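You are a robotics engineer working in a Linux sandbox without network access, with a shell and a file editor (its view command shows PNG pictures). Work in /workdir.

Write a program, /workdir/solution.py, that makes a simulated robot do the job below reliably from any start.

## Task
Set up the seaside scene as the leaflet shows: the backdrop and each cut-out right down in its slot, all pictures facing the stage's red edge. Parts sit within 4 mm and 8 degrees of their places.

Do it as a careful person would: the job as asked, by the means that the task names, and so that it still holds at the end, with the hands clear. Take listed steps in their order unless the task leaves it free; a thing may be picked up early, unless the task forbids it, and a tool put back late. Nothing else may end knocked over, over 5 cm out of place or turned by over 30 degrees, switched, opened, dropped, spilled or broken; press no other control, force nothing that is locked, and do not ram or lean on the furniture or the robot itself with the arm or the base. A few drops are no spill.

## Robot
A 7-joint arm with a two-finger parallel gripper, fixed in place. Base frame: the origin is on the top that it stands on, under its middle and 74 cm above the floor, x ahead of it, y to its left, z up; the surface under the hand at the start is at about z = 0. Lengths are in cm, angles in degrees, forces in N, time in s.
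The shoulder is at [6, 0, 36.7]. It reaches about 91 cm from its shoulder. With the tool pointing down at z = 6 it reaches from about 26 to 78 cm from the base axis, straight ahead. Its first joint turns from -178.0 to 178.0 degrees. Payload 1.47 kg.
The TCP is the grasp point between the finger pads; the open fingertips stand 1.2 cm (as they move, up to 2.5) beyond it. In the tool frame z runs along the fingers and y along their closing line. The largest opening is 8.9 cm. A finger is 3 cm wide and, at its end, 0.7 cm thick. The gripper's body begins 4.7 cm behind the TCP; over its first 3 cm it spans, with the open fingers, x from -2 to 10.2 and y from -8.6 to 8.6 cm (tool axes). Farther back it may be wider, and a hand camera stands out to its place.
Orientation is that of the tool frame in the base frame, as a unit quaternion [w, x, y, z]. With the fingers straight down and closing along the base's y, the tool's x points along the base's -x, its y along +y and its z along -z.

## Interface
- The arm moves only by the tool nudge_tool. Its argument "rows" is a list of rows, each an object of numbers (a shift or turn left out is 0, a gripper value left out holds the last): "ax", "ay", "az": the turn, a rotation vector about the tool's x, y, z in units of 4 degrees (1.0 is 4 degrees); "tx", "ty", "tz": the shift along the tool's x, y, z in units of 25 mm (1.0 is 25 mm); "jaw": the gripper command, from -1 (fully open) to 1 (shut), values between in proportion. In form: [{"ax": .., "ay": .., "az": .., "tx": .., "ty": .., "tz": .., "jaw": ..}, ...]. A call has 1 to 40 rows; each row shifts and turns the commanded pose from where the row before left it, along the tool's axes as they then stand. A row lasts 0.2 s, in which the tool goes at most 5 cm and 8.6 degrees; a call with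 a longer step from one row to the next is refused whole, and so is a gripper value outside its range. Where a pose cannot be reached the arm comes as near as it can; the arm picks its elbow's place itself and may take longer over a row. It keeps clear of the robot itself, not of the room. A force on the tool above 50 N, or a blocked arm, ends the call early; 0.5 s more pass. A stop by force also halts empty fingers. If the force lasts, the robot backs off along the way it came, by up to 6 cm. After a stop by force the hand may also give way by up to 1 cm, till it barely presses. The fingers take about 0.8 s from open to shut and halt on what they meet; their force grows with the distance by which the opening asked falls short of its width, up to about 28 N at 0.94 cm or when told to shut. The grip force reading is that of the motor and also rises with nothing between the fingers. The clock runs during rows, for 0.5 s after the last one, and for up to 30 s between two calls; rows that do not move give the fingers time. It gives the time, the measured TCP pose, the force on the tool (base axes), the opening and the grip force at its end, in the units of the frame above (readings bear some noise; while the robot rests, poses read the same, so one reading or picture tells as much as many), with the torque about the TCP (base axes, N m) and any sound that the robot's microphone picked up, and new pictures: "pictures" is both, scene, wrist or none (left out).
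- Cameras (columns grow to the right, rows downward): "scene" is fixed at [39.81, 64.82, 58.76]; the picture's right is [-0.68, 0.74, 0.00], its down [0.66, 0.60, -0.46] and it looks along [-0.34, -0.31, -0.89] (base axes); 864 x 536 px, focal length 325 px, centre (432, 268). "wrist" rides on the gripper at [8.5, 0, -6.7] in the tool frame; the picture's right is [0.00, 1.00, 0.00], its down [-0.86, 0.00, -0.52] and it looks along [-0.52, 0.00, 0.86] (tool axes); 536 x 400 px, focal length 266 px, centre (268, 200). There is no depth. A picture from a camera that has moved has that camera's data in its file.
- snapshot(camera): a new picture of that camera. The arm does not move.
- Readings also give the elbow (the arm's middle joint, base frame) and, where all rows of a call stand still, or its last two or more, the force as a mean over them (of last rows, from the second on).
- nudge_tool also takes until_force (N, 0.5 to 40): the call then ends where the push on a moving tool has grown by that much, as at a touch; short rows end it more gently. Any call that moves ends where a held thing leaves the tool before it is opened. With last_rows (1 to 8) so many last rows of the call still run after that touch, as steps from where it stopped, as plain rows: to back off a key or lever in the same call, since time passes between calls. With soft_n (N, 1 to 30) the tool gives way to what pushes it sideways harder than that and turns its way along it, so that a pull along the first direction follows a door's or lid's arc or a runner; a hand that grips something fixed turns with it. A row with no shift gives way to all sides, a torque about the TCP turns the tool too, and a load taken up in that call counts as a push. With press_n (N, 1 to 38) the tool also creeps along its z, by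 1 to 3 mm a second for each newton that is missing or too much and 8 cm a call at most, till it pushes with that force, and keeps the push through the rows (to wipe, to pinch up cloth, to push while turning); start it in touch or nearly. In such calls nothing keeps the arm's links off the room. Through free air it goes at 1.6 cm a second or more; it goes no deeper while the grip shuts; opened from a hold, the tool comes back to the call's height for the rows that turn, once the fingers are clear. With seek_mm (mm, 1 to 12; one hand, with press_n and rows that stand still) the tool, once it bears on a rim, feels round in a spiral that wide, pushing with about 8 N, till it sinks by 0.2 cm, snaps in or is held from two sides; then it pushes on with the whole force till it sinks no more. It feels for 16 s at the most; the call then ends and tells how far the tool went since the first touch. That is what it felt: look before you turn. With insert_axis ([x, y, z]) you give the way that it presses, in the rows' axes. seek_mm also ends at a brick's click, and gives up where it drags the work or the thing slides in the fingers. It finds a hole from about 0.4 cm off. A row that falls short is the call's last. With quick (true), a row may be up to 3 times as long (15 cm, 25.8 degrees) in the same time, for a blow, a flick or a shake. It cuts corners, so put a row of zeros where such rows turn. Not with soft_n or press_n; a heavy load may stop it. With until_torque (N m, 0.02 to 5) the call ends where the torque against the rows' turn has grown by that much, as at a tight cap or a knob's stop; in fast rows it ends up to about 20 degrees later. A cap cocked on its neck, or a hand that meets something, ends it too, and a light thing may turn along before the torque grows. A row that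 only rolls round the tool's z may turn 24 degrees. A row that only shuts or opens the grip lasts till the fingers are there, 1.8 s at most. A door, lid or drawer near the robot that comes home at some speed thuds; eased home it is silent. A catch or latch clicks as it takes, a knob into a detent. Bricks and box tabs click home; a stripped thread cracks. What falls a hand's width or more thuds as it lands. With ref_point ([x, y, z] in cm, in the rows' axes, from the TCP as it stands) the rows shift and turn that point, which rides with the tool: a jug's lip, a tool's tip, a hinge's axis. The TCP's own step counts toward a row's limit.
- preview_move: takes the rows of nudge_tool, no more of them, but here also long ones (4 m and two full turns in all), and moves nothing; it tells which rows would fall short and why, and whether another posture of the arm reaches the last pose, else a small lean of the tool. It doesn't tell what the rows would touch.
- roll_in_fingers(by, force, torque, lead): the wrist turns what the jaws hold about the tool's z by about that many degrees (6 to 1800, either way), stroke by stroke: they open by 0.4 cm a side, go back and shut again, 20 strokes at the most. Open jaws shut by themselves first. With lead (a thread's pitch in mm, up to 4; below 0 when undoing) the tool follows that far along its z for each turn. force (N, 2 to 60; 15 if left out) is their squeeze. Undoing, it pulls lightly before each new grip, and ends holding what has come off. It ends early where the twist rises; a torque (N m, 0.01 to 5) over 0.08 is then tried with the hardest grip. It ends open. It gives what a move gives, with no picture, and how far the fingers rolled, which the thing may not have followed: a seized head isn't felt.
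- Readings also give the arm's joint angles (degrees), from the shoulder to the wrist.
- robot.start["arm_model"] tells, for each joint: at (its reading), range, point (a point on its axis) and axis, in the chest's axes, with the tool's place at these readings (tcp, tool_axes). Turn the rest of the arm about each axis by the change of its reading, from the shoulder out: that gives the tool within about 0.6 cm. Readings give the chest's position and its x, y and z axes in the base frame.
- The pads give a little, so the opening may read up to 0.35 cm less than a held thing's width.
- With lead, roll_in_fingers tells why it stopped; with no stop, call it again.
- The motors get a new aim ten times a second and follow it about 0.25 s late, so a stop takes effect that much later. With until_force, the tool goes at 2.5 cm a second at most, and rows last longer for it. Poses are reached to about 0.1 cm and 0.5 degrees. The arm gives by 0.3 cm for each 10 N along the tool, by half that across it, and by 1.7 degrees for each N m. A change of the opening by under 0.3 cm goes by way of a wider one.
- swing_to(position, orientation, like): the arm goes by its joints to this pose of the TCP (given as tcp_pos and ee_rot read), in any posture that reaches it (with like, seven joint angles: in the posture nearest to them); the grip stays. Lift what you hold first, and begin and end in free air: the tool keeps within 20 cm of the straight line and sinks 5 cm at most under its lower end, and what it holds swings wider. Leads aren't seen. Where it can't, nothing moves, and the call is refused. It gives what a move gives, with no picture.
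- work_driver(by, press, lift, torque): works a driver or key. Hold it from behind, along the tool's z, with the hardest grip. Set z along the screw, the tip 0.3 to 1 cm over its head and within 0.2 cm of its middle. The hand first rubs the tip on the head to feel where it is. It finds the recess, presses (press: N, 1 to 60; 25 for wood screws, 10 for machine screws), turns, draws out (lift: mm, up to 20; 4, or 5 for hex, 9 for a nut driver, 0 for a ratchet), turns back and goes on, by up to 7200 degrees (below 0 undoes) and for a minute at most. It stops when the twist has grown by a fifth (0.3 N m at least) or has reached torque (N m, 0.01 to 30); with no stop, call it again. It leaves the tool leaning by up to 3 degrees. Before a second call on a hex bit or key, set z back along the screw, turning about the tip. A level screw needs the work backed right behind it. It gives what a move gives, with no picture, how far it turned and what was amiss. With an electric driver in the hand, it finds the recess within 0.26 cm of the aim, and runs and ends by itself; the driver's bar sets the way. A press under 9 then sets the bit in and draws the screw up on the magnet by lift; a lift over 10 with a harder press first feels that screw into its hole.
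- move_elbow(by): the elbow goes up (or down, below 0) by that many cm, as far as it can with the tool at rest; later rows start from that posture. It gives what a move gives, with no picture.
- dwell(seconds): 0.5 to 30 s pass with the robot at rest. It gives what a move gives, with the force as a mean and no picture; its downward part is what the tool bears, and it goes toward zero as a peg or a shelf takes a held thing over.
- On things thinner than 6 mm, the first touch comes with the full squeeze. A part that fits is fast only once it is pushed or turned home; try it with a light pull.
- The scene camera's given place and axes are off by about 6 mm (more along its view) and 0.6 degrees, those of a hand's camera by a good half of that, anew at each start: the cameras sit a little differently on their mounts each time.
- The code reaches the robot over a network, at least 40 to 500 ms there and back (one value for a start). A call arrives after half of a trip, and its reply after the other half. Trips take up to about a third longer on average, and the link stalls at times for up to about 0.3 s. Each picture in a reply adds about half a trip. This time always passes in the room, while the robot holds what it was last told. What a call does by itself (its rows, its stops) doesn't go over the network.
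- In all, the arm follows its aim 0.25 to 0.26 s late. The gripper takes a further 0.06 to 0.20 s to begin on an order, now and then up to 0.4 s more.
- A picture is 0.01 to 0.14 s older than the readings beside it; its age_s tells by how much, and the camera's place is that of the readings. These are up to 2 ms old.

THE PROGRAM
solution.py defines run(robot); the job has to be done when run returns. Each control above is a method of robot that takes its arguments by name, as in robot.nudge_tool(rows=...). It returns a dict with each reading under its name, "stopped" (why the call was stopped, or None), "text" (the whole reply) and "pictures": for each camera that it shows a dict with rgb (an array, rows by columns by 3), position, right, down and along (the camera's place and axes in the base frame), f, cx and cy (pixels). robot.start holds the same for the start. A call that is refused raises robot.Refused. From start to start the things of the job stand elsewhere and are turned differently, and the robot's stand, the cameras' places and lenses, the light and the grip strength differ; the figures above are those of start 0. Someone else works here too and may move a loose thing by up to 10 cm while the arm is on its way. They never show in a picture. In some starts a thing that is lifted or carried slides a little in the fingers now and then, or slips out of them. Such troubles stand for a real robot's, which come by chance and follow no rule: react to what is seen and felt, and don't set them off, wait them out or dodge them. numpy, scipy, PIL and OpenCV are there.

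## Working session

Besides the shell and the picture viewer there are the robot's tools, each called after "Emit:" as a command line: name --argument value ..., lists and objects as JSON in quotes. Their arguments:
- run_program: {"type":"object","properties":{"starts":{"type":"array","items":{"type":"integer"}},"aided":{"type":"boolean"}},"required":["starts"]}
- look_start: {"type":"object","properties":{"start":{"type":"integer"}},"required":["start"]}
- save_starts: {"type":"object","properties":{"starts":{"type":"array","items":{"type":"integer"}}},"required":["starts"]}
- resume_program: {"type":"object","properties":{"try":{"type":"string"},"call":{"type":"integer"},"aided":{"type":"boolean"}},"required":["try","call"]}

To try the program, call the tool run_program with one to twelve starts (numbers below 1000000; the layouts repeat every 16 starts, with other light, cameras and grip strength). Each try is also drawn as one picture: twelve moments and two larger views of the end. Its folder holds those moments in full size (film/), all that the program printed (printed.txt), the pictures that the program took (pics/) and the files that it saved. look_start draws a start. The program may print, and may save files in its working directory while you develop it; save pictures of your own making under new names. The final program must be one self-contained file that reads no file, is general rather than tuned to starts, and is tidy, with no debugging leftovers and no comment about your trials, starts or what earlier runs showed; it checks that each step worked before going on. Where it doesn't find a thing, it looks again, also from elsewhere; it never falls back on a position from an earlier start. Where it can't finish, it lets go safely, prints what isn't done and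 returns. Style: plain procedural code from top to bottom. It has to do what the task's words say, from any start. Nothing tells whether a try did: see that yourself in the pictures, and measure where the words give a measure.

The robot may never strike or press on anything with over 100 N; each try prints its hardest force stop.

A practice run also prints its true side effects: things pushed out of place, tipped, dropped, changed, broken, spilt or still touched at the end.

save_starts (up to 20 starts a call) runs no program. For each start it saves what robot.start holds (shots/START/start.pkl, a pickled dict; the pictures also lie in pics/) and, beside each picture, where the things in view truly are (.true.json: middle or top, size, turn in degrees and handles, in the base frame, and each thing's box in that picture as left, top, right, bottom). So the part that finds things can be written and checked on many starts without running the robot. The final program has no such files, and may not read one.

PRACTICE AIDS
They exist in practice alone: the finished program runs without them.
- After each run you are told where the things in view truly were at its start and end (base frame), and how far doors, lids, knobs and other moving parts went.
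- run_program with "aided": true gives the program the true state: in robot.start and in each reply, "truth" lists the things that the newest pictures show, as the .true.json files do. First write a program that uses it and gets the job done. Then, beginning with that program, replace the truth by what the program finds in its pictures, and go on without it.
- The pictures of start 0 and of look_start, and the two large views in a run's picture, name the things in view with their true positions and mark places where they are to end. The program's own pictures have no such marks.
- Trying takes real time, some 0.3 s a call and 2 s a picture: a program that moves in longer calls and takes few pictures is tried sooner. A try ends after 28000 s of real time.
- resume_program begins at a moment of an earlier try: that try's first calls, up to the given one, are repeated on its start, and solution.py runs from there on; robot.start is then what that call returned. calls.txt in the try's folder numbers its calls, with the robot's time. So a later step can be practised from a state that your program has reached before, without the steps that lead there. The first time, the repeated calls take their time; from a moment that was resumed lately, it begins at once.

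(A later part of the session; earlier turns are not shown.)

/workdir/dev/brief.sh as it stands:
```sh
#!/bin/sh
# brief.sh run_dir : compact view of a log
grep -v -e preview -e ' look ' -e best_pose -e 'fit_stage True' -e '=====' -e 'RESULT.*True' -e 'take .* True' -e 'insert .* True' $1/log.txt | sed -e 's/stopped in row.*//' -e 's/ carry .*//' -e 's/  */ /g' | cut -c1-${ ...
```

Emit:
run_program --starts '[1,3,5,2]' --aided true

```text
start 1: the program ran to its end; ended at 1627 s after 1067 calls; force stops 0; side effects: none; picture: runs/016_start1/film.png
truly, at the start (base frame, cm): seaside backdrop middle [39.0, 61.0, 8.5], turned -90.0 degrees; lighthouse cut-out middle [29.5, 14.0, 6.8], turned -90.0 degrees; balloon cut-out middle [27.5, 64.5, 6.7], turned -90.0 degrees; pine tree cut-out middle [27.5, 72.0, 6.4], turned -90.0 degrees; sailing boat cut-out middle [29.5, 21.6, 5.5], turned -90.0 degrees; beach hut cut-out middle [19.5, 21.5, 5.0], turned -90.0 degrees; camper van cut-out middle [18.5, 64.5, 4.1], turned -90.0 degrees; sandcastle cut-out middle [19.5, 14.0, 4.2], turned -90.0 degrees; parasol cut-out middle [18.5, 72.0, 4.7], turned -90.0 degrees; slotted stage middle [24.0, 43.0, 2.2], turned -90.0 degrees; cut-out board middle [27.5, 43.0, 2.1], turned -90.0 degrees; seaside scene leaflet middle [53.5, 8.5, 13.3], turned -90.0 degrees
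truly, at the end (base frame, cm): seaside backdrop middle [32.1, 43.0, 9.1], turned -90.0 degrees; lighthouse cut-out middle [27.2, 53.5, 7.4], turned -90.0 degrees; balloon cut-out middle [27.1, 39.5, 7.3], turned -90.0 degrees; pine tree cut-out middle [27.0, 32.5, 7.0], turned -91.0 degrees; sailing boat cut-out middle [22.2, 46.7, 6.1], turned -90.0 degrees; beach hut cut-out middle [22.1, 32.6, 5.6], turned -91.0 degrees; camper van cut-out middle [17.2, 53.6, 4.7], turned -90.0 degrees; sandcastle cut-out middle [19.5, 14.0, 4.2], turned -90.0 degrees; parasol cut-out middle [17.1, 39.6, 5.3], turned -91.0 degrees; slotted stage middle [24.2, 43.0, 2.2], turned -91.0 degrees; cut-out board middle [27.5, 43.0, 2.1], turned -90.0 degrees
Not done: sailing boat, sandcastle, parasol

start 3: the program ran to its end; ended at 727 s after 666 calls; force stops 1, the hardest at 50 N; side effects: none; picture: runs/016_start3/film.png
truly, at the start (base frame, cm): seaside backdrop middle [39.0, 46.0, 8.5], turned -90.0 degrees; lighthouse cut-out middle [29.5, -1.0, 6.8], turned -90.0 degrees; balloon cut-out middle [27.5, 49.5, 6.7], turned -90.0 degrees; pine tree cut-out middle [27.5, 57.0, 6.4], turned -90.0 degrees; sailing boat cut-out middle [29.5, 6.6, 5.5], turned -90.0 degrees; beach hut cut-out middle [19.5, 6.5, 5.0], turned -90.0 degrees; camper van cut-out middle [18.5, 49.5, 4.1], turned -90.0 degrees; sandcastle cut-out middle [19.5, -1.0, 4.2], turned -90.0 degrees; parasol cut-out middle [18.5, 57.0, 4.7], turned -90.0 degrees; slotted stage middle [24.0, 28.0, 2.2], turned -90.0 degrees; cut-out board middle [27.5, 28.0, 2.1], turned -90.0 degrees
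truly, at the end (base frame, cm): seaside backdrop middle [37.2, 17.9, 2.7], turned -83.0 degrees; lighthouse cut-out middle [27.0, 38.4, 7.4], turned -90.0 degrees; balloon cut-out middle [27.0, 24.4, 7.3], turned -90.0 degrees; pine tree cut-out middle [27.0, 17.3, 7.0], turned -90.0 degrees; sailing boat cut-out middle [22.0, 31.4, 6.1], turned -90.0 degrees; beach hut cut-out middle [22.1, 17.3, 5.6], turned -90.0 degrees; camper van cut-out middle [17.0, 38.4, 4.7], turned -90.0 degrees; sandcastle cut-out middle [19.5, -1.0, 4.2], turned -90.0 degrees; parasol cut-out middle [15.2, 79.9, 2.9], turned -73.0 degrees; slotted stage middle [24.0, 27.8, 2.2], turned -90.0 degrees; cut-out board middle [27.5, 28.0, 2.1], turned -90.0 degrees
Not done: backdrop, sandcastle, parasol

start 5: the program ran to its end; ended at 743 s after 554 calls; force stops 0; side effects: none; picture: runs/016_start5/film.png
truly, at the start (base frame, cm): seaside backdrop middle [44.0, 56.0, 8.5], turned -90.0 degrees; lighthouse cut-out middle [34.5, 9.0, 6.8], turned -90.0 degrees; balloon cut-out middle [32.5, 59.5, 6.7], turned -90.0 degrees; pine tree cut-out middle [32.5, 67.0, 6.4], turned -90.0 degrees; sailing boat cut-out middle [34.5, 16.6, 5.5], turned -90.0 degrees; beach hut cut-out middle [24.5, 16.5, 5.0], turned -90.0 degrees; camper van cut-out middle [23.5, 59.5, 4.1], turned -90.0 degrees; sandcastle cut-out middle [24.5, 9.0, 4.2], turned -90.0 degrees; parasol cut-out middle [23.5, 67.0, 4.7], turned -90.0 degrees; slotted stage middle [29.0, 38.0, 2.2], turned -90.0 degrees; cut-out board middle [32.5, 38.0, 2.1], turned -90.0 degrees; seaside scene leaflet middle [58.5, 2.3, 13.3], turned -90.0 degrees
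truly, at the end (base frame, cm): seaside backdrop middle [37.0, 37.9, 9.1], turned -90.0 degrees; lighthouse cut-out middle [32.0, 48.5, 7.4], turned -90.0 degrees; balloon cut-out middle [32.0, 34.5, 7.3], turned -90.0 degrees; sailing boat cut-out middle [27.0, 41.5, 6.1], turned -90.0 degrees; camper van cut-out middle [22.0, 48.6, 4.7], turned -90.0 degrees; sandcastle cut-out middle [22.0, 41.5, 4.8], turned -90.0 degrees; slotted stage middle [29.0, 38.0, 2.2], turned -90.0 degrees; cut-out board middle [32.5, 38.0, 2.1], turned -90.0 degrees
Not done: sailing boat

start 2: the program ran to its end; ended at 551 s after 437 calls; force stops 0; side effects: none; picture: runs/016_start2/film.png
truly, at the start (base frame, cm): seaside backdrop middle [39.0, 61.0, 8.5], turned -90.0 degrees; lighthouse cut-out middle [29.5, 14.0, 6.8], turned -90.0 degrees; balloon cut-out middle [27.5, 64.5, 6.7], turned -90.0 degrees; pine tree cut-out middle [27.5, 72.0, 6.4], turned -90.0 degrees; sailing boat cut-out middle [29.5, 21.6, 5.5], turned -90.0 degrees; beach hut cut-out middle [19.5, 21.5, 5.0], turned -90.0 degrees; camper van cut-out middle [18.5, 64.5, 4.1], turned -90.0 degrees; sandcastle cut-out middle [19.5, 14.0, 4.2], turned -90.0 degrees; parasol cut-out middle [18.5, 72.0, 4.7], turned -90.0 degrees; slotted stage middle [24.0, 43.0, 2.2], turned -90.0 degrees
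truly, at the end (base frame, cm): seaside backdrop middle [32.0, 42.9, 9.1], turned -90.0 degrees; lighthouse cut-out middle [27.0, 53.5, 7.4], turned -90.0 degrees; balloon cut-out middle [27.0, 39.6, 7.3], turned -89.0 degrees; pine tree cut-out middle [27.0, 32.5, 7.0], turned -90.0 degrees; sailing boat cut-out middle [22.0, 46.5, 6.1], turned -90.0 degrees; beach hut cut-out middle [22.0, 32.5, 5.6], turned -90.0 degrees; camper van cut-out middle [17.0, 53.6, 4.7], turned -90.0 degrees; sandcastle cut-out middle [17.0, 46.5, 4.8], turned -90.0 degrees; parasol cut-out middle [17.0, 39.6, 5.3], turned -90.0 degrees; slotted stage middle [24.0, 43.0, 2.2], turned -90.0 degrees; cut-out board middle [27.5, 43.0, 2.1], turned -90.0 degrees
The scene is set up.
```

```bash
cd /workdir; dev/brief.sh runs/016_start1 170 | head -120
```

```text
[32 t49 11s] locate backdrop True [38.97 60.92 8.54] | true [39.0, 61.0, 8.5] yaw -90.0 tilt 0 foot 1.3
[35 t51 4s] plan backdrop 1 goals grip [ 0. 0. 11.15] w 0.6 tilt 0 depth 1.4 goal [31.95 42.97 3.34] r[0. 0. 0.1]
[47 t76 4s] lower [31.95 42.93 3.32] r[ 0.1 -0.1 0.2] gap 0.58 F [0.5, 0.5, -1.4] | true [31.9, 43.0, 9.1] yaw -90.0 tilt 0 foot 1.9
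[59 t93 9s] is_seated backdrop True | true [32.0, 43.0, 9.1] yaw -90.0 tilt 0 foot 1.9
[65 t102 11s] locate pine tree True [27.56 71.91 6.49] | true [27.5, 72.0, 6.4] yaw -90.0 tilt 0 foot 1.3
[70 t104 8s] plan pine tree 1 goals NONE
[79 t104 17s] plan pine tree 26 goals grip [ 0. -0.12 7.04] w 0.6 tilt 12 depth 1.4 goal [38.63 60.89 2.74] r[0. 0. 0.1]
[88 t134 3s] move STOP [34.22 71.71 14.19] want [34.92 71.79 14.28] F [-0.5, 0.4, -0.6] gap 0.61 
[89 t139 6s] move STOP [34.23 71.65 9.55] want [34.22 71.71 6.19] F [0.4, -0.5, -0.2] gap 0.61 
[89 t139 6s] lower [34.24 71.78 2.51] r[ 0.5 -0.1 0.2] gap 0.61 F [0.4, -0.5, -0.2] | true [34.2, 71.9, 6.2] yaw -90.0 tilt 0 foot 1.1
[101 t158 8s] locate pine tree False [27.56 71.91 6.49] | true [34.2, 71.9, 6.2] yaw -90.0 tilt 0 foot 1.1
[134 t200 19s] locate pine tree True [34.48 71.79 6.13] | true [34.2, 71.9, 6.2] yaw -90.0 tilt 0 foot 1.1
[134 t200 56s] search pine tree True around [34.29 70.81 17.4 ]
[139 t202 7s] plan pine tree 1 goals NONE
[153 t202 25s] plan pine tree 28 goals grip [-0. -0.24 7. ] w 0.6 tilt 23 depth 1.4 goal [27.6 71.99 2.74] r[0. 0. 0.1]
[165 t243 5s] move STOP [27.71 71.67 10.95] want [27.6 71.72 9.66] F [-0.3, -0.2, 0.7] gap 0.6 
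[165 t243 5s] lower [27.72 71.93 4.03] r[-0.1 -0.1 0.2] gap 0.6 F [-0.3, -0.2, 0.7] | true [27.7, 72.0, 7.9] yaw -90.0 tilt 1 foot 2.7
[166 t245 4s] move STOP [27.63 71.83 10.85] want [27.6 71.72 9.66] F [0.2, 0.3, 0.8] gap 0.6 
[166 t245 4s] lower [27.62 72.09 3.93] r[-0.1 0. 0.2] gap 0.6 F [0.2, 0.3, 0.8] | true [27.6, 72.1, 7.8] yaw -90.0 tilt 0 foot 2.6
[169 t251 5s] move STOP [26.85 70.17 10.88] want [26.85 70. 10.08] F [-0.4, 0.4, 0.8] gap 0.6 
[169 t251 5s] lower [26.86 71.87 4.17] r[12. -0. -0.3] gap 0.6 F [-0.4, 0.4, 0.8] | true [26.9, 71.1, 8.0] yaw -90.0 tilt 12 foot 2.4
[172 t258 6s] move STOP [26.9 73.41 11.03] want [26.85 73.46 10.19] F [-0.4, -0.4, 1.2] gap 0.6 
[172 t258 6s] lower [26.92 72.24 4.21] r[-12. -0.2 0.1] gap 0.6 F [-0.4, -0.4, 1.2] | true [26.9, 73.1, 8.0] yaw -90.0 tilt 12 foot 2.4
[173 t260 22s] feel_tab FELT tab [26.8 71.84 4.6 ] mid [26.79 73. 9.62] r[-12.98 -0.15 0.3 ] | true [26.8, 73.1, 9.5] yaw -90.0 tilt 12 foot 3.9
[175 t264 5s] move STOP [27.53 71.74 10.7 ] want [27.6 71.71 9.48] F [-1.1, -0.5, 0.9] gap 0.6 
[175 t264 5s] lower [27.52 72.03 3.96] r[0.1 0.1 0.3] gap 0.6 F [-1.1, -0.5, 0.9] | true [27.5, 72.1, 7.6] yaw -90.0 tilt 1 foot 2.5
[176 t266 4s] move STOP [27.55 71.78 10.62] want [27.6 71.71 9.48] F [0.4, -0.9, -0.3] gap 0.6 
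[176 t266 4s] lower [27.53 72.01 3.88] r[-0.4 0.1 0.2] gap 0.6 F [0.4, -0.9, -0.3] | true [27.5, 72.1, 7.6] yaw -90.0 tilt 0 foot 2.4
[179 t272 4s] move STOP [27.57 72.11 10.87] want [27.6 72.06 9.48] F [0.0, -0.1, 0.6] gap 0.6 
[179 t272 4s] lower [27.59 72.41 4.13] r[ 0.1 -0.2 -0.3] gap 0.6 F [0.0, -0.1, 0.6] | true [27.6, 72.5, 7.8] yaw -90.0 tilt 0 foot 2.7
[182 t278 6s] lower [27.51 71.8 3.03] r[0.7 0.1 0.3] gap 0.6 F [0.3, 3.0, 1.4] | true [27.5, 71.8, 6.7] yaw -90.0 tilt 1 foot 1.5
[183 t279 2s] lower [27.53 71.8 2.87] r[0.6 0.1 0.3] gap 0.6 F [-0.3, 3.6, 2.1] | true [27.5, 71.8, 6.6] yaw -90.0 tilt 1 foot 1.4
[195 t297 9s] locate pine tree True [27.59 71.89 6.49] | true [27.5, 71.9, 6.4] yaw -90.0 tilt 0 foot 1.3
[200 t299 7s] plan pine tree 1 goals NONE
[206 t299 15s] plan pine tree 26 goals grip [ 0. -0.12 7.04] w 0.6 tilt 12 depth 1.4 goal [38.63 60.89 2.74] r[0. 0. 0.1]
[220 t335 5s] move STOP [38.62 60.6 11.21] want [38.63 60.52 9.79] F [0.2, -0.2, 0.9] gap 0.63 
[220 t335 5s] lower [38.63 60.95 4.16] r[-0.1 -0.1 0.3] gap 0.63 F [0.2, -0.2, 0.9] | true [38.6, 61.0, 7.8] yaw -90.0 tilt 0 foot 2.7
[223 t342 4s] move STOP [37.93 58.79 11.18] want [37.89 58.77 10.18] F [-0.1, 0.0, 0.1] gap 0.63 
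[223 t342 4s] lower [37.93 60.61 4.36] r[12. 0. -0.3] gap 0.63 F [-0.1, 0.0, 0.1] | true [37.9, 59.9, 8.0] yaw -90.0 tilt 12 foot 2.4
[226 t348 4s] move STOP [37.85 62.33 11.33] want [37.88 62.29 10.33] F [-0.1, 1.0, 0.8] gap 0.63 
[226 t348 4s] lower [37.85 61.24 4.36] r[-11.9 -0. 0.2] gap 0.63 F [-0.1, 1.0, 0.8] | true [37.9, 62.1, 8.0] yaw -90.0 tilt 11 foot 2.4
[227 t350 17s] feel_tab FELT tab [37.8 61. 4.44] mid [37.8 62.05 9.48] r[-11.82 -0.02 0.16] | true [37.8, 62.1, 9.4] yaw -90.0 tilt 11 foot 3.8
[229 t354 6s] move STOP [38.64 60.46 11.21] want [38.63 60.52 9.79] F [0.0, -0.2, 0.2] gap 0.63 
[229 t354 6s] lower [38.65 60.78 4.16] r[-0.4 -0.1 0.2] gap 0.63 F [0.0, -0.2, 0.2] | true [38.7, 60.9, 7.8] yaw -90.0 tilt 0 foot 2.7
[232 t360 4s] move STOP [38.6 60.85 11.22] want [38.63 60.87 9.79] F [0.6, 0.2, 0.8] gap 0.63 
[232 t360 4s] lower [38.59 61.25 4.18] r[0.3 0.1 0.3] gap 0.63 F [0.6, 0.2, 0.8] | true [38.6, 61.3, 7.9] yaw -90.0 tilt 1 foot 2.7
[235 t365 4s] move STOP [38.72 60.24 11.21] want [38.63 60.17 9.79] F [0.2, 0.2, 0.0] gap 0.63 
[235 t365 4s] lower [38.73 60.56 4.16] r[-0.4 -0.1 0.2] gap 0.63 F [0.2, 0.2, 0.0] | true [38.7, 60.7, 7.8] yaw -90.0 tilt 0 foot 2.7
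[238 t371 7s] lower [38.92 60.92 2.75] r[ 0.3 -0.1 0.1] gap 0.63 F [1.5, -0.5, 1.2] | true [38.9, 61.0, 6.5] yaw -90.0 tilt 1 foot 1.3
[251 t392 11s] locate pine tree True [38.99 61.06 6.49] | true [38.9, 61.1, 6.4] yaw -90.0 tilt 0 foot 1.3
[254 t394 4s] plan pine tree 1 goals grip [0. 0. 9.15] w 0.6 tilt 0 depth 0.6 goal [26.95 32.46 3.34] r[0. 0. 0.]
[270 t425 4s] lower [26.94 32.54 4.15] r[ 0.1 -0.2 0.1] gap 0.59 F [0.5, 0.1, 0.5] | true [26.9, 32.5, 7.9] yaw -90.0 tilt 0 foot 2.7
[282 t443 10s] is_seated pine tree True | true [27.0, 32.5, 7.0] yaw -90.0 tilt 0 foot 1.9
[288 t452 11s] locate balloon True [27.47 64.44 6.77] | true [27.5, 64.5, 6.7] yaw -90.0 tilt 0 foot 1.3
[291 t454 3s] plan balloon 1 goals grip [-0. -0. 9.35] w 0.6 tilt 0 depth 0.85 goal [26.95 39.44 3.34] r[ 0. 0. -0.]
[303 t479 4s] lower [26.9 39.43 4. ] r[-0. -0.2 -0. ] gap 0.59 F [1.6, -0.7, -0.2] | true [26.9, 39.5, 8.0] yaw -90.0 tilt 1 foot 2.5
[315 t497 9s] is_seated balloon True | true [26.9, 39.5, 7.3] yaw -90.0 tilt 1 foot 1.9
[328 t510 20s] locate lighthouse True [29.51 13.95 6.89] | true [29.5, 14.0, 6.8] yaw -90.0 tilt 0 foot 1.3
[332 t512 5s] plan lighthouse 1 goals grip [0. 0. 9.25] w 0.6 tilt 0 depth 0.6 goal [26.95 53.45 3.34] r[0. 0. 0.1]
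[346 t542 6s] move STOP [26.87 53.43 13.93] want [26.92 53.5 13.33] F [0.4, -1.1, 0.5] gap 0.61 
[346 t542 6s] lower [26.82 53.44 4.74] r[0.1 0.3 0.2] gap 0.61 F [0.4, -1.1, 0.5] | true [26.8, 53.5, 8.8] yaw -90.0 tilt 0 foot 3.3
[349 t548 6s] move STOP [25.72 51.39 13.94] want [25.72 51.3 12.95] F [-1.1, -0.2, 0.4] gap 0.61 
[349 t548 6s] lower [25.76 53.27 4.95] r[11.8 -0.2 0.1] gap 0.61 F [-1.1, -0.2, 0.4] | true [25.7, 52.5, 9.0] yaw -90.0 tilt 12 foot 3.1
[352 t554 7s] move STOP [25.71 55.74 13.97] want [25.72 55.7 12.95] F [0.9, -0.8, 1.1] gap 0.61 
[352 t554 7s] lower [25.71 53.81 4.99] r[-12.1 -0. 0.1] gap 0.61 F [0.9, -0.8, 1.1] | true [25.7, 54.7, 9.0] yaw -90.0 tilt 12 foot 3.1
[353 t556 27s] feel_tab FELT tab [25.76 53.24 5.09] mid [25.76 54.49 10.49] r[-12.96 -0. 0.08] | true [25.8, 54.6, 10.4] yaw -90.0 tilt 12 foot 4.5
[356 t562 5s] move STOP [26.95 53.49 13.86] want [26.94 53.48 13.34] F [-0.3, 0.6, 0.4] gap 0.61 
[356 t562 5s] lower [26.92 53.53 4.67] r[0.2 0.2 0.2] gap 0.61 F [-0.3, 0.6, 0.4] | true [26.9, 53.6, 8.8] yaw -90.0 tilt 1 foot 3.2
[360 t569 7s] move STOP [26.99 53.85 13.92] want [26.94 53.82 13.34] F [-0.2, -0.1, 1.2] gap 0.61 
[360 t569 7s] lower [26.99 53.86 4.73] r[ 0. -0. -0.] gap 0.61 F [-0.2, -0.1, 1.2] | true [27.0, 53.9, 8.8] yaw -90.0 tilt 1 foot 3.3
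[364 t576 6s] lower [26.95 53.26 4.16] r[ 0.5 -0.2 0.2] gap 0.61 F [1.1, 1.0, 0.6] | true [26.9, 53.3, 8.3] yaw -90.0 tilt 1 foot 2.7
[376 t594 10s] is_seated lighthouse True | true [27.0, 53.5, 7.4] yaw -90.0 tilt 0 foot 1.9
[386 t605 14s] locate beach hut True [19.54 21.47 5.04] | true [19.5, 21.5, 5.0] yaw -90.0 tilt 0 foot 1.3
[389 t608 2s] plan beach hut 1 goals grip [-0. -0. 5.2] w 0.6 tilt 0 depth 0.6 goal [21.95 32.47 3.34] r[0. 0. 0.1]
[401 t629 4s] move STOP [21.79 32.48 10.04] want [21.95 32.49 9.42] F [-0.2, -0.1, 1.3] gap 0.59 
[401 t629 4s] lower [21.8 32.47 4.76] r[ 0.2 -0.1 0. ] gap 0.59 F [-0.2, -0.1, 1.3] | true [21.8, 32.5, 7.0] yaw -90.0 tilt 0 foot 3.3
[404 t635 5s] move STOP [20.8 31.08 10.13] want [20.75 31.1 9.13] F [0.3, 0.1, -0.1] gap 0.59 
[404 t635 5s] lower [20.8 32.13 4.96] r[11.8 -0. -0.1] gap 0.59 F [0.3, 0.1, -0.1] | true [20.8, 31.7, 7.2] yaw -90.0 tilt 12 foot 3.0
[407 t642 5s] move STOP [20.7 33.93 10.14] want [20.75 33.88 9.12] F [0.5, 0.6, 1.0] gap 0.59 
[407 t642 5s] lower [20.71 32.83 4.98] r[-11.8 -0.2 -0.1] gap 0.59 F [0.5, 0.6, 1.0] | true [20.7, 33.3, 7.2] yaw -90.0 tilt 12 foot 3.0
[408 t643 21s] feel_tab FELT tab [20.68 32.39 5.11] mid [20.67 33.18 8.73] r[-12.28 -0.16 -0. ] | true [20.7, 33.2, 8.7] yaw -90.0 tilt 12 foot 4.5
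[411 t649 4s] lower [21.96 32.42 4.14] r[ 0.1 -0.1 0.2] gap 0.59 F [-0.2, 0.8, -1.2] | true [22.0, 32.5, 6.4] yaw -90.0 tilt 1 foot 2.7
[423 t667 7s] is_seated beach hut True | true [22.0, 32.5, 5.6] yaw -90.0 tilt 0 foot 1.9
[429 t674 7s] locate sailing boat True [29.49 21.42 5.59] | true [29.5, 21.6, 5.5] yaw -90.0 tilt 0 foot 1.3
[438 t676 5s] plan sailing boat 1 goals grip [0. 0. 5.6] w 0.6 tilt 0 depth 1.4 goal [21.87 46.43 3.34] r[0. 0. 0.1]
[452 t708 4s] lower [21.95 46.5 3.49] r[-0.2 -0.1 -0.1] gap 0.59 F [2.5, -1.5, 0.8] | true [21.9, 46.6, 6.3] yaw -90.0 tilt 0 foot 2.1
[453 t709 2s] lower [21.93 46.53 3.43] r[-0.2 -0.2 -0. ] gap 0.59 F [1.9, -0.7, 0.9] | true [21.9, 46.6, 6.2] yaw -90.0 tilt 0 foot 2.0
[465 t727 6s] is_seated sailing boat False | true [22.0, 46.6, 6.1] yaw -90.0 tilt 0 foot 1.9
[471 t735 6s] locate sailing boat False [22.11 46.55 5.86] | true [22.0, 46.6, 6.1] yaw -90.0 tilt 0 foot 1.9
[486 t769 12s] locate sailing boat False [15.16 54.66 6.8 ] | true [22.0, 46.6, 6.1] yaw -90.0 tilt 0 foot 1.9
[501 t804 14s] locate sailing boat False [16.56 56.24 3.65] | true [22.0, 46.6, 6.1] yaw -90.0 tilt 0 foot 1.9
[521 t842 15s] locate sailing boat False [29.88 32.11 3.71] | true [22.0, 46.6, 6.1] yaw -90.0 tilt 0 foot 1.9
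[536 t876 19s] locate sailing boat False [17.76 37.85 9.29] | true [22.0, 46.6, 6.1] yaw -90.0 tilt 0 foot 1.9
[552 t913 20s] locate sailing boat False [28.03 50.69 6.4 ] | true [22.0, 46.6, 6.1] yaw -90.0 tilt 0 foot 1.9
[604 t965 1s] move STOP [ 9.85 19.14 31.29] want [ 2.52 35.72 31.42] F [0.0, 0.5, -0.3] gap 1.57 
[624 t993 16s] locate sailing boat False [29.64 17.31 1.18] | true [22.0, 46.6, 6.1] yaw -90.0 tilt 0 foot 1.9
[624 t993 319s] search sailing boat False around [21.87 46.43 3.34]
RESULT sailing boat False
[663 t1017 31s] locate sandcastle True [19.54 13.93 4.29] | true [19.5, 14.0, 4.2] yaw -90.0 tilt 0 foot 1.3
[704 t1020 36s] plan sandcastle 1 goals NONE
[746 t1020 53s] plan sandcastle 28 goals NONE
RESULT sandcastle False
[752 t1077 11s] locate parasol True [18.41 71.97 4.79] | true [18.5, 72.0, 4.7] yaw -90.0 tilt 0 foot 1.3
[759 t1079 6s] plan parasol 1 goals grip [ 0. -0.12 3.99] w 0.6 tilt 12 depth 1.4 goal [16.92 39.44 3.34] r[0. 0. 0.1]
[772 t1107 5s] move STOP [16.94 39.41 8.42] want [16.92 39.35 7.28] F [1.2, -1.0, 0.1] gap 0.59 
[772 t1107 5s] lower [16.95 39.55 4.49] r[ 0.2 -0.2 0.3] gap 0.59 F [1.2, -1.0, 0.1] | true [16.9, 39.6, 6.5] yaw -90.0 tilt 0 foot 3.1
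[773 t1108 4s] lower [16.95 39.51 3.36] r[ 0.2 0.1 -0.2] gap 0.59 F [1.8, -2.2, 1.6] | true [16.9, 39.6, 5.4] yaw -90.0 tilt 0 foot 2.0
[785 t1126 9s] is_seated parasol False | true [17.0, 39.6, 5.3] yaw -90.0 tilt 0 foot 1.9
[791 t1134 9s] locate parasol True [16.89 39.52 5.47] | true [17.0, 39.6, 5.3] yaw -90.0 tilt 0 foot 1.9
[794 t1136 2s] plan parasol 1 goals grip [-0. -0. 4.] w 0.6 tilt 1 depth 1.4 goal [16.95 39.54 3.34] r[0. 0. 0.1]
[806 t1158 6s] lower [17.01 39.51 3.31] r[ 0.2 -0.1 -0.2] gap 0.61 F [-0.1, -0.6, 1.9] | true [17.0, 39.6, 5.3] yaw -90.0 tilt 0 foot 1.9
[821 t1178 11s] is_seated parasol False | true [17.0, 39.6, 5.3] yaw -90.0 tilt 0 foot 1.9
[827 t1186 8s] locate parasol False [16.97 39.5 5.41] | true [17.0, 39.6, 5.3] yaw -90.0 tilt 0 foot 1.9
[863 t1278 3s] move STOP [-3.48 38.95 22.38] want [-6.81 42.4 22.57] F [-0.3, -0.6, 0.0] gap 1.59 
[928 t1375 267s] search parasol False around [16.95 39.54 3.34]
RESULT parasol False
[934 t1401 16s] locate camper van True [18.41 64.43 4.12] | true [18.5, 64.5, 4.1] yaw -90.0 tilt 0 foot 1.3
[937 t1403 2s] plan camper van 1 goals grip [0. 0. 3.] w 0.6 tilt 0 depth 1.4 goal [16.9 53.45 3.34] r[0. 0. 0.1]
[949 t1427 4s] move STOP [16.7 53.46 7.74] want [16.9 53.38 6.3 ] F [-0.4, -0.2, 1.2] gap 0.59 
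[949 t1427 4s] lower [16.7 53.59 4.78] r[-0.2 0. 0.2] gap 0.59 F [-0.4, -0.2, 1.2] | true [16.7, 53.7, 6.1] yaw -90.0 tilt 0 foot 3.3
```

```bash
cd /workdir; dev/brief.sh runs/016_start3 170 | grep -v -e 'is_seated.*True' -e 'lower.*foot 1.9' | head -70; echo; dev/brief.sh runs/016_start5 170 | grep -e lower -e RESULT -e is_seated.*False -e FELT| head -30
```

```text
[35 t40 10s] locate backdrop True [39.11 45.96 8.51] | true [39.0, 46.0, 8.5] yaw -90.0 tilt 0 foot 1.3
[38 t42 4s] plan backdrop 1 goals grip [-0. -0. 11.15] w 0.6 tilt 0 depth 1.4 goal [32.02 27.96 3.31] r[-0. 0. 0.]
[47 t60 3s] move STOP [32.34 28.17 18.43] want [32.02 27.96 18.36] F [0.3, -0.2, -0.2] gap 0.02 
[59 t75 9s] is_seated backdrop False | true [31.9, 38.0, 6.0] yaw -92.0 tilt 49 foot 1.0
[65 t81 8s] locate backdrop False [31. 28.36 9.69] | true [31.9, 38.0, 6.0] yaw -92.0 tilt 49 foot 1.0
[89 t146 16s] locate backdrop False [27.4 30.56 9.06] | true [31.9, 38.0, 6.0] yaw -92.0 tilt 49 foot 1.0
[104 t179 18s] locate backdrop True [23.12 28.06 5.8 ] | true [31.9, 38.0, 6.0] yaw -92.0 tilt 49 foot 1.0
[104 t179 132s] search backdrop True around [32.36 28.27 26.42]
[105 t182 1s] plan backdrop 1 goals NONE
[105 t182 1s] plan backdrop 28 goals NONE
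RESULT backdrop False
[111 t191 9s] locate pine tree True [27.63 56.99 6.46] | true [27.5, 57.0, 6.4] yaw -90.0 tilt 0 foot 1.3
[114 t192 2s] plan pine tree 1 goals grip [-0. -0. 7.05] w 0.6 tilt 0 depth 1.4 goal [27.06 17.44 3.31] r[-0. 0. 0.]
[126 t216 6s] move STOP [26.95 17.55 10.31] want [27.03 17.52 10.33] F [0.6, 0.7, -0.4] gap 0.61 
[144 t237 8s] locate balloon True [27.16 49.43 6.81] | true [27.1, 49.5, 6.7] yaw -90.0 tilt 5 foot 1.3
[147 t239 2s] plan balloon 1 goals grip [-0. -0. 7.95] w 0.6 tilt 6 depth 1.4 goal [27.04 24.46 3.31] r[-0. 0. 0.]
[160 t260 5s] move STOP [27.07 24.6 11.48] want [27.03 24.57 11.42] F [0.0, 0.9, -0.1] gap 0.61 
[194 t285 14s] locate lighthouse True [29.56 -1.05 6.86] | true [29.5, -1.0, 6.8] yaw -90.0 tilt 0 foot 1.3
[205 t286 8s] plan lighthouse 1 goals grip [-0. 0.12 8.19] w 0.6 tilt 12 depth 1.4 goal [27.05 38.47 3.31] r[-0. 0. -0.]
[255 t337 17s] locate beach hut True [19.54 6.46 5.01] | true [19.5, 6.5, 5.0] yaw -90.0 tilt 0 foot 1.3
[270 t338 10s] plan beach hut 1 goals grip [-0. -0.86 5.85] w 0.6 tilt 24 depth 0.6 goal [22.04 17.48 3.31] r[-0. 0. -0.]
[282 t360 6s] lower [22.04 17.43 4.11] r[-0.2 0.3 0.3] gap 0.62 F [-0.9, 0.4, 0.6] | true [22.0, 17.5, 6.4] yaw -90.0 tilt 0 foot 2.7
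[302 t377 3s] move STOP [15.82 15.05 28.95] want [16.14 14.1 29. ] F [-0.8, -0.2, 0.0] gap 1.6 
[329 t388 16s] locate sailing boat True [29.75 6.43 5.56] | true [29.8, 6.6, 5.5] yaw -90.0 tilt 5 foot 1.3
[358 t390 23s] plan sailing boat 1 goals grip [ 0. -0.86 5.84] w 0.6 tilt 35 depth 0.85 goal [22.03 31.45 3.31] r[-0. 0. -0.1]
[372 t417 7s] move STOP [22.01 30.59 9.81] want [22. 30.53 9.62] F [-0.2, 3.1, -0.9] gap 0.57 
[373 t418 3s] lower [22.04 31.59 4.09] r[-0.2 0.2 0.1] gap 0.57 F [-0.9, 1.8, 5.6] | true [22.0, 31.7, 6.2] yaw -90.0 tilt 4 foot 1.8
[376 t423 4s] move STOP [20.76 29.15 10.99] want [20.8 29.06 9.37] F [-0.1, 0.1, 0.0] gap 0.57 
[376 t423 4s] lower [20.74 31.18 5.53] r[11.4 0.1 0.3] gap 0.57 F [-0.1, 0.1, 0.0] | true [20.7, 30.9, 7.7] yaw -90.0 tilt 9 foot 3.1
[379 t429 4s] move STOP [20.79 31.97 11.41] want [20.8 32.03 9.75] F [-0.1, -0.1, 0.6] gap 0.57 
[379 t429 4s] lower [20.8 31.71 5.59] r[-11.5 -0.1 -0.1] gap 0.57 F [-0.1, -0.1, 0.6] | true [20.8, 32.3, 7.7] yaw -90.0 tilt 14 foot 2.9
[380 t430 19s] feel_tab FELT tab [20.76 31.09 5.12] mid [20.78 32.08 9.25] r[-13.45 0.26 0.01] | true [20.8, 32.3, 9.2] yaw -90.0 tilt 15 foot 4.4
[383 t435 5s] lower [21.96 31.34 3.84] r[-0.2 0.1 0.1] gap 0.57 F [1.1, 0.2, -0.3] | true [22.0, 31.6, 6.7] yaw -90.0 tilt 2 foot 2.4
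[435 t462 31s] locate sandcastle True [19.6 -1.15 4.26] | true [19.5, -1.0, 4.2] yaw -90.0 tilt 0 foot 1.3
[458 t464 25s] plan sandcastle 1 goals NONE
[500 t464 51s] plan sandcastle 28 goals NONE
RESULT sandcastle False
[506 t491 11s] locate parasol True [18.49 57.05 4.76] | true [18.5, 57.0, 4.7] yaw -90.0 tilt 0 foot 1.3
[510 t493 3s] plan parasol 1 goals grip [0. 0. 5.05] w 0.6 tilt 0 depth 0.6 goal [17.05 24.29 3.31] r[-0. 0. 0.1]
[519 t509 4s] move STOP [18.09 51.4 13.63] want [17.05 24.29 12.26] F [-0.5, -0.1, 0.7] gap 0.6 
[520 t510 3s] move STOP [18.05 51.56 13.53] want [18.09 51.4 5.63] F [-0.5, 1.7, 0.9] gap 0.6 
[520 t510 3s] lower [18.08 51.85 8.44] r[ 3. -0.3 -0. ] gap 0.6 F [-0.5, 1.7, 0.9] | true [18.1, 51.7, 10.4] yaw -90.0 tilt 4 foot 6.8
[532 t525 8s] locate parasol False [18.49 57.05 4.76] | true [15.2, 79.9, 2.9] yaw -73.0 tilt 80 foot -0.5
[613 t672 14s] locate parasol True [15.14 79.85 2.96] | true [15.2, 79.9, 2.9] yaw -73.0 tilt 80 foot -0.5
[613 t672 187s] search parasol True around [18.09 51.3 21.54]
[616 t674 2s] plan parasol 1 goals NONE
[630 t674 13s] plan parasol 30 goals NONE
RESULT parasol False
[636 t688 7s] locate camper van True [18.54 49.36 4.09] | true [18.5, 49.4, 4.1] yaw -90.0 tilt 0 foot 1.3
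[640 t690 3s] plan camper van 1 goals grip [0. 0.86 5.05] w 0.6 tilt 24 depth 0.6 goal [17.04 38.29 3.31] r[-0. 0. 0.1]
[652 t710 4s] move STOP [17.04 39.17 9.57] want [17.03 39.19 9.23] F [-0.5, -0.5, -0.3] gap 0.61 
[652 t710 4s] lower [17.03 38.32 4.46] r[-0.2 0.2 0. ] gap 0.61 F [-0.5, -0.5, -0.3] | true [17.0, 38.4, 5.9] yaw -90.0 tilt 0 foot 3.1
[653 t711 2s] lower [17.04 38.32 4.1 ] r[0. 0.1 0.1] gap 0.61 F [-2.0, -1.9, -0.5] | true [17.0, 38.4, 5.5] yaw -90.0 tilt 0 foot 2.7

[47 t60 5s] lower [36.98 37.98 3.49] r[ 0.2 -0. 0.2] gap 0.63 F [0.3, 1.3, -1.6] | true [37.0, 37.9, 9.2] yaw -90.0 tilt 0 foot 1.9
[83 t106 3s] lower [32.07 27.54 4.25] r[-0.1 0.4 0.3] gap 0.61 F [-0.6, 0.0, 0.1] | true [32.1, 27.6, 7.9] yaw -90.0 tilt 1 foot 2.8
[118 t149 4s] lower [32.03 34.35 4.11] r[0.6 0.1 0.2] gap 0.62 F [-0.7, 3.0, 1.6] | true [32.0, 34.4, 8.0] yaw -90.0 tilt 1 foot 2.6
[119 t150 1s] lower [32.05 34.34 4.01] r[ 0.4 0.1 -0.3] gap 0.62 F [-1.8, 1.8, 1.8] | true [32.0, 34.4, 7.9] yaw -90.0 tilt 0 foot 2.5
[161 t198 5s] lower [32.06 48.41 4.29] r[0.1 0.1 0.1] gap 0.63 F [-1.2, 1.4, 0.0] | true [32.0, 48.4, 8.3] yaw -90.0 tilt 0 foot 2.7
[203 t242 3s] lower [26.98 27.38 4.17] r[ 0.2 -0. 0. ] gap 0.6 F [0.7, -0.5, -0.4] | true [27.0, 27.4, 6.3] yaw -90.0 tilt 0 foot 2.6
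[242 t287 4s] lower [27.04 41.63 4.6 ] r[-0.2 -0.1 0.3] gap 0.59 F [-0.1, 0.0, 0.9] | true [27.0, 41.7, 7.4] yaw -90.0 tilt 0 foot 3.1
[243 t288 3s] lower [27.05 41.6 4.56] r[0. 0.1 0.1] gap 0.59 F [-1.5, -0.6, 1.2] | true [27.1, 41.6, 7.3] yaw -90.0 tilt 0 foot 3.1
[246 t294 5s] lower [25.9 41.28 4.99] r[12.2 -0.2 0.2] gap 0.59 F [-0.3, 0.1, 0.1] | true [25.9, 40.7, 7.7] yaw -90.0 tilt 12 foot 3.0
[249 t300 5s] lower [25.76 41.8 4.99] r[-12.2 0.4 -0. ] gap 0.59 F [-0.2, 0.4, 1.3] | true [25.8, 42.4, 7.7] yaw -90.0 tilt 12 foot 2.9
[250 t300 21s] feel_tab FELT tab [25.73 41.6 5.15] mid [25.75 42.47 9.31] r[-11.89 0.24 -0.08] | true [25.8, 42.5, 9.2] yaw -90.0 tilt 12 foot 4.4
[253 t306 5s] lower [27.03 41.54 4.62] r[0. 0. 0.2] gap 0.59 F [0.5, 0.3, -0.3] | true [27.0, 41.6, 7.3] yaw -90.0 tilt 0 foot 3.1
[254 t307 4s] lower [27.04 41.46 3.46] r[0. 0.3 0.2] gap 0.59 F [-3.0, -0.5, 1.2] | true [27.1, 41.5, 6.2] yaw -90.0 tilt 0 foot 1.9
[266 t321 8s] is_seated sailing boat False | true [27.0, 41.5, 6.1] yaw -90.0 tilt 0 foot 1.9
RESULT sailing boat False
[341 t446 6s] lower [21.97 41.51 3.9 ] r[ 0.4 -0.1 -0.1] gap 0.59 F [0.4, -1.2, -0.3] | true [22.0, 41.5, 5.4] yaw -90.0 tilt 0 foot 2.4
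[342 t447 2s] lower [22.03 41.54 3.87] r[-0. -0.3 0.4] gap 0.59 F [-2.4, -2.0, 8.1] | true [22.0, 41.6, 5.3] yaw -90.0 tilt 0 foot 2.4
[345 t453 6s] lower [21.04 41.07 5.02] r[11.6 0.1 -0.2] gap 0.59 F [0.3, -0.8, 0.4] | true [21.0, 40.8, 6.4] yaw -90.0 tilt 12 foot 3.0
[348 t460 6s] lower [20.68 41.77 5.02] r[-11.7 -0.3 0.2] gap 0.59 F [0.1, 0.4, 1.7] | true [20.6, 42.1, 6.4] yaw -90.0 tilt 12 foot 3.0
[349 t461 23s] feel_tab FELT tab [20.81 41.53 5.19] mid [20.78 42.13 8.08] r[-11.71 -0.49 0.24] | true [20.8, 42.1, 7.9] yaw -90.0 tilt 12 foot 4.5
[352 t466 6s] lower [22.04 41.48 3.94] r[-0. 0. -0.1] gap 0.59 F [0.2, 0.0, 0.1] | true [22.0, 41.5, 5.4] yaw -90.0 tilt 0 foot 2.4
[353 t467 4s] lower [22.04 41.51 3.93] r[-0. 0. -0.1] gap 0.59 F [-0.3, 0.7, 1.5] | true [22.0, 41.5, 5.4] yaw -90.0 tilt 0 foot 2.4
[356 t473 6s] lower [20.8 41.29 5.03] r[11.9 0.2 0. ] gap 0.59 F [1.2, 0.3, 0.2] | true [20.8, 41.0, 6.4] yaw -90.0 tilt 12 foot 3.0
[359 t480 6s] lower [20.98 41.77 5.02] r[-12.1 -0.2 -0.1] gap 0.59 F [-0.8, -0.9, 0.4] | true [21.0, 42.1, 6.4] yaw -90.0 tilt 12 foot 3.0
[360 t480 25s] feel_tab FELT tab [21.06 41.56 5.13] mid [21.05 42.16 8.01] r[-11.88 -0.24 -0.08] | true [21.0, 42.2, 7.9] yaw -90.0 tilt 12 foot 4.4
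[363 t485 5s] lower [22.2 41.82 4.83] r[0.1 0.3 0.2] gap 0.59 F [0.0, 0.9, 0.1] | true [22.2, 41.8, 6.2] yaw -90.0 tilt 0 foot 3.3
[367 t491 5s] lower [22.02 41.16 4.82] r[-0.1 -0.2 -0.3] gap 0.59 F [-0.2, 0.5, 0.4] | true [22.0, 41.2, 6.2] yaw -90.0 tilt 0 foot 3.3
[371 t497 5s] lower [22.31 41.49 4.81] r[-0. -0.2 0.3] gap 0.59 F [0.1, -0.5, 0.4] | true [22.3, 41.5, 6.2] yaw -90.0 tilt 0 foot 3.3
[375 t502 5s] lower [21.85 41.51 4.82] r[ 0.1 0.2 -0.2] gap 0.59 F [-0.5, 0.0, 1.0] | true [21.9, 41.5, 6.2] yaw -90.0 tilt 0 foot 3.3
[379 t508 5s] lower [22.09 42.16 4.83] r[-0.1 -0.3 0.3] gap 0.59 F [0.1, 0.0, 1.2] | true [22.1, 42.2, 6.2] yaw -90.0 tilt 0 foot 3.3
```

View /workdir/runs/016_start3/film.png

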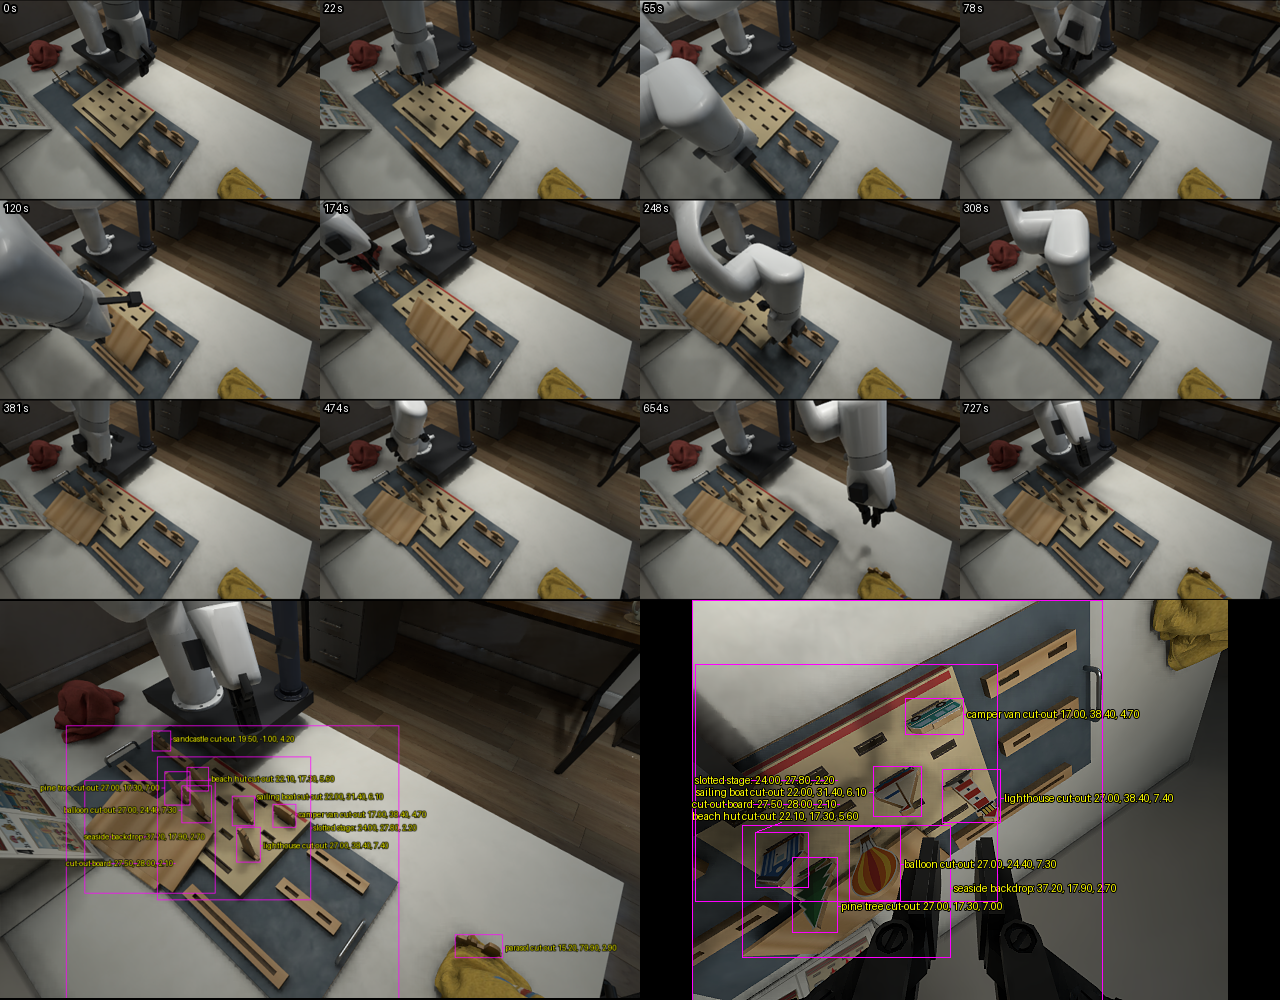

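```bash
cd /workdir; sed -n '1,/===== backdrop/p' runs/016_start3/log.txt | grep -v preview | cut -c1-150 | tail -22; grep -E '^ *(47|519)[ .:]' runs/016_start3/calls.txt | cut -c1-400; ls runs/016_start1/pics | sed -n '1,8p'; grep -B8 'is_seated sailing boat False' runs/016_start1/log.txt | grep -v preview | cut -c1-150;  grep -B5 'is_seated parasol False' runs/016_start1/log.txt | grep -v preview | cut -c1-150; grep -B5 'is_seated sailing boat False' runs/016_start5/log.txt | grep -v preview | cut -c1-150; head -5 runs/016_start1/calls.txt | cut -c1-300
```

```text
[5 t5 4s] look [18.42 41.06  3.3 ] b66 e85 d42 tcp [23.54 39.26 36.18]
[5 t5 1s] best_pose stage [14.52 27.77  3.  ] r[-0.2 90.   0.2] 0.558
[8 t10 5s] look [24.52 27.81  3.3 ] b0 e85 d27 tcp [29.28 27.76 21.52]
[8 t10 1s] best_pose stage [14.42 27.86  3.  ] r[-0.1 90.   0.1] 0.562
[11 t14 5s] look [24.42 27.89  3.3 ] b25 e70 d27 tcp [24.14 27.89 22.19]
[14 t18 5s] look [24.42 27.89  3.3 ] b-135 e72 d27 tcp [32.96 27.53 20.12]
[17 t22 4s] look [24.42 27.89  3.3 ] b-100 e68 d27 tcp [23.05 29.08 22.05]
[20 t25 4s] look [24.42 27.89  3.3 ] b-25 e60 d27 tcp [16.42 25.57 20.18]
[20 t25 0s] fit_stage True [24.02 27.96  3.31] r[-0.  0.  0.] [ 0.1  -0.33  0.14] r[ 0.1 -0.   0. ] | true [24.0, 28.0, 2.2] yaw -
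[23 t28 4s] look [26.02 51.96  6.31] b0 e45 d30 tcp [11.64 45.67 21.77]
[23 t28 0s] best_pose backdrop [38.85 45.99  2.71] r[-0.  0.  0.] 0.461
[23 t28 0s] best_pose balloon [27.65 49.45  2.71] r[-0.  0.  0.] 0.431
[23 t28 0s] best_pose pine tree [27.66 57.01  2.71] r[-0.  0.  0.] 0.367
[23 t28 0s] best_pose camper van [18.54 49.4   2.71] r[-0.  0.  0.] 0.362
[23 t28 0s] best_pose parasol [18.57 56.97  2.71] r[-0.  0.  0.] 0.337
[29 t33 7s] look [26.02  3.96  6.31] b-35 e45 d30 tcp [17.75  9.79 25.39]
[29 t33 0s] best_pose lighthouse [29.62 -1.08  2.71] r[-0.  0.  0.] 0.297
[29 t33 0s] best_pose sailing boat [29.63  6.36  2.71] r[-0.  0.  0.] 0.275
[29 t33 0s] best_pose beach hut [19.57  6.44  2.71] r[-0.  0.  0.] 0.393
[29 t33 0s] best_pose sandcastle [19.62 -1.16  2.71] r[-0.  0.  0.] 0.313
===== backdrop
47 60.2 s nudge_tool
519 509.1 s nudge_tool
000_scene.json
000_scene.png
000_wrist.json
000_wrist.png
005_wrist.json
005_wrist.png
009_wrist.json
009_wrist.png
[452 t708 4s] lower [21.95 46.5   3.49] r[-0.2 -0.1 -0.1] gap 0.59 F [2.5, -1.5, 0.8] | true [21.9, 46.6, 6.3] yaw -90.0 tilt 0 foot 2.1
[453 t709 2s] lower [21.93 46.53  3.43] r[-0.2 -0.2 -0. ] gap 0.59 F [1.9, -0.7, 0.9] | true [21.9, 46.6, 6.2] yaw -90.0 tilt 0 foot 2.0
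[453 t709 9s] insert sailing boat True
[462 t723 3s] look [21.93 46.46  6.89] b0 e40 d24 tcp [12.95 41.45 19.39]
[465 t727 3s] look [21.93 46.46  6.89] b30 e58 d24 tcp [20.52 39.57 21.33]
[465 t727 0s] fit_stage True [23.91 42.95  3.34] r[0.  0.  0.1]  | true [24.0, 43.0, 2.2] yaw -
[465 t727 0s] best_pose sailing boat [22.12 46.5   3.01] r[-1.1 -0.3 -1.2] 0.179
[465 t727 0s] best_pose sailing boat [21.91 46.45  3.34] r[ 0.  -0.4  0.1] 0.172
[465 t727 6s] is_seated sailing boat False | true [22.0, 46.6, 6.1] yaw -90.0 tilt 0 foot 1.9
[782 t1122 5s] look [16.92 39.48  6.09] b0 e40 d24 tcp [ 8.04 34.5  18.47]
[785 t1126 4s] look [16.92 39.48  6.09] b30 e58 d24 tcp [15.32 32.65 20.63]
[785 t1126 0s] fit_stage True [23.95 43.05  3.34] r[0.  0.  0.1]  | true [24.0, 43.0, 2.2] yaw -
[785 t1126 0s] best_pose parasol [16.91 39.57  3.37] r[ 0.4  0.7 -0.2] 0.213
[785 t1126 0s] best_pose parasol [16.95 39.57  3.34] r[-0.   0.5  0.1] 0.212
[785 t1126 9s] is_seated parasol False | true [17.0, 39.6, 5.3] yaw -90.0 tilt 0 foot 1.9
--
[818 t1174 7s] look [16.96 39.46  6.09] b0 e40 d24 tcp [ 9.65 39.36 20.45]
[821 t1178 4s] look [16.96 39.46  6.09] b30 e58 d24 tcp [15.81 35.44 21.55]
[821 t1178 0s] fit_stage True [23.91 42.96  3.34] r[0.  0.  0.1]  | true [24.0, 43.0, 2.2] yaw -
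[821 t1178 0s] best_pose parasol [16.97 39.49  3.36] r[-0.2  0.2 -0.9] 0.218
[821 t1178 0s] best_pose parasol [16.92 39.51  3.34] r[-0.   1.1  0.1] 0.214
[821 t1178 11s] is_seated parasol False | true [17.0, 39.6, 5.3] yaw -90.0 tilt 0 foot 1.9
[263 t318 4s] look [27.09 41.49  6.96] b0 e40 d24 tcp [18.06 36.4  19.58]
[266 t321 4s] look [27.09 41.49  6.96] b30 e58 d24 tcp [25.6  34.42 21.24]
[266 t321 0s] fit_stage True [29.05 38.01  3.41] r[-0.  -0.   0.1]  | true [29.0, 38.0, 2.2] yaw -
[266 t321 0s] best_pose sailing boat [27.13 41.37  3.32] r[-1.3 -0.2 -1. ] 0.207
[266 t321 0s] best_pose sailing boat [27.05 41.42  3.41] r[-0.   0.1  0.1] 0.201
[266 t321 8s] is_seated sailing boat False | true [27.0, 41.5, 6.1] yaw -90.0 tilt 0 foot 1.9
1 0.9 s nudge_tool
2 2.8 s nudge_tool
3 3.2 s preview_move
4 4.3 s nudge_tool
5 6.0 s nudge_tool
```

```bash
cd /workdir; cat dev/mont.py; python3 dev/mont.py /tmp/m.png 2 1.2 0 runs/016_start1/pics/462_wrist.png runs/016_start1/pics/465_wrist.png runs/016_start5/pics/263_wrist.png runs/016_start5/pics/266_wrist.png
```

```text
import sys
from PIL import Image
# usage: mont.py out cols scale rot files...
out, cols, sc, rot = sys.argv[1], int(sys.argv[2]), float(sys.argv[3]), int(sys.argv[4])
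ims=[Image.open(f).convert('RGB').rotate(rot, expand=True) for f in sys.argv[5:]]
ims=[i.resize((int(i.width*sc),int(i.height*sc)),Image.BICUBIC) for i in ims]
w=max(i.width for i in ims); h=max(i.height for i in ims)
W=Image.new('RGB',(w*cols,h*((len(ims)+cols-1)//cols)))
for k,i in enumerate(ims): W.paste(i,(w*(k%cols),h*(k//cols)))
W.save(out)Traceback (most recent call last):
  File "/workdir/dev/mont.py", line 5, in <module>
    ims=[Image.open(f).convert('RGB').rotate(rot, expand=True) for f in sys.argv[5:]]
         ~~~~~~~~~~^^^
    fp = builtins.open(filename, "rb")
FileNotFoundError: [Errno 2] No such file or directory: 'runs/016_start1/pics/462_wrist.png'
```

View /tmp/m.png

```text
The path /tmp/m.png does not exist. Please provide a valid path.
```

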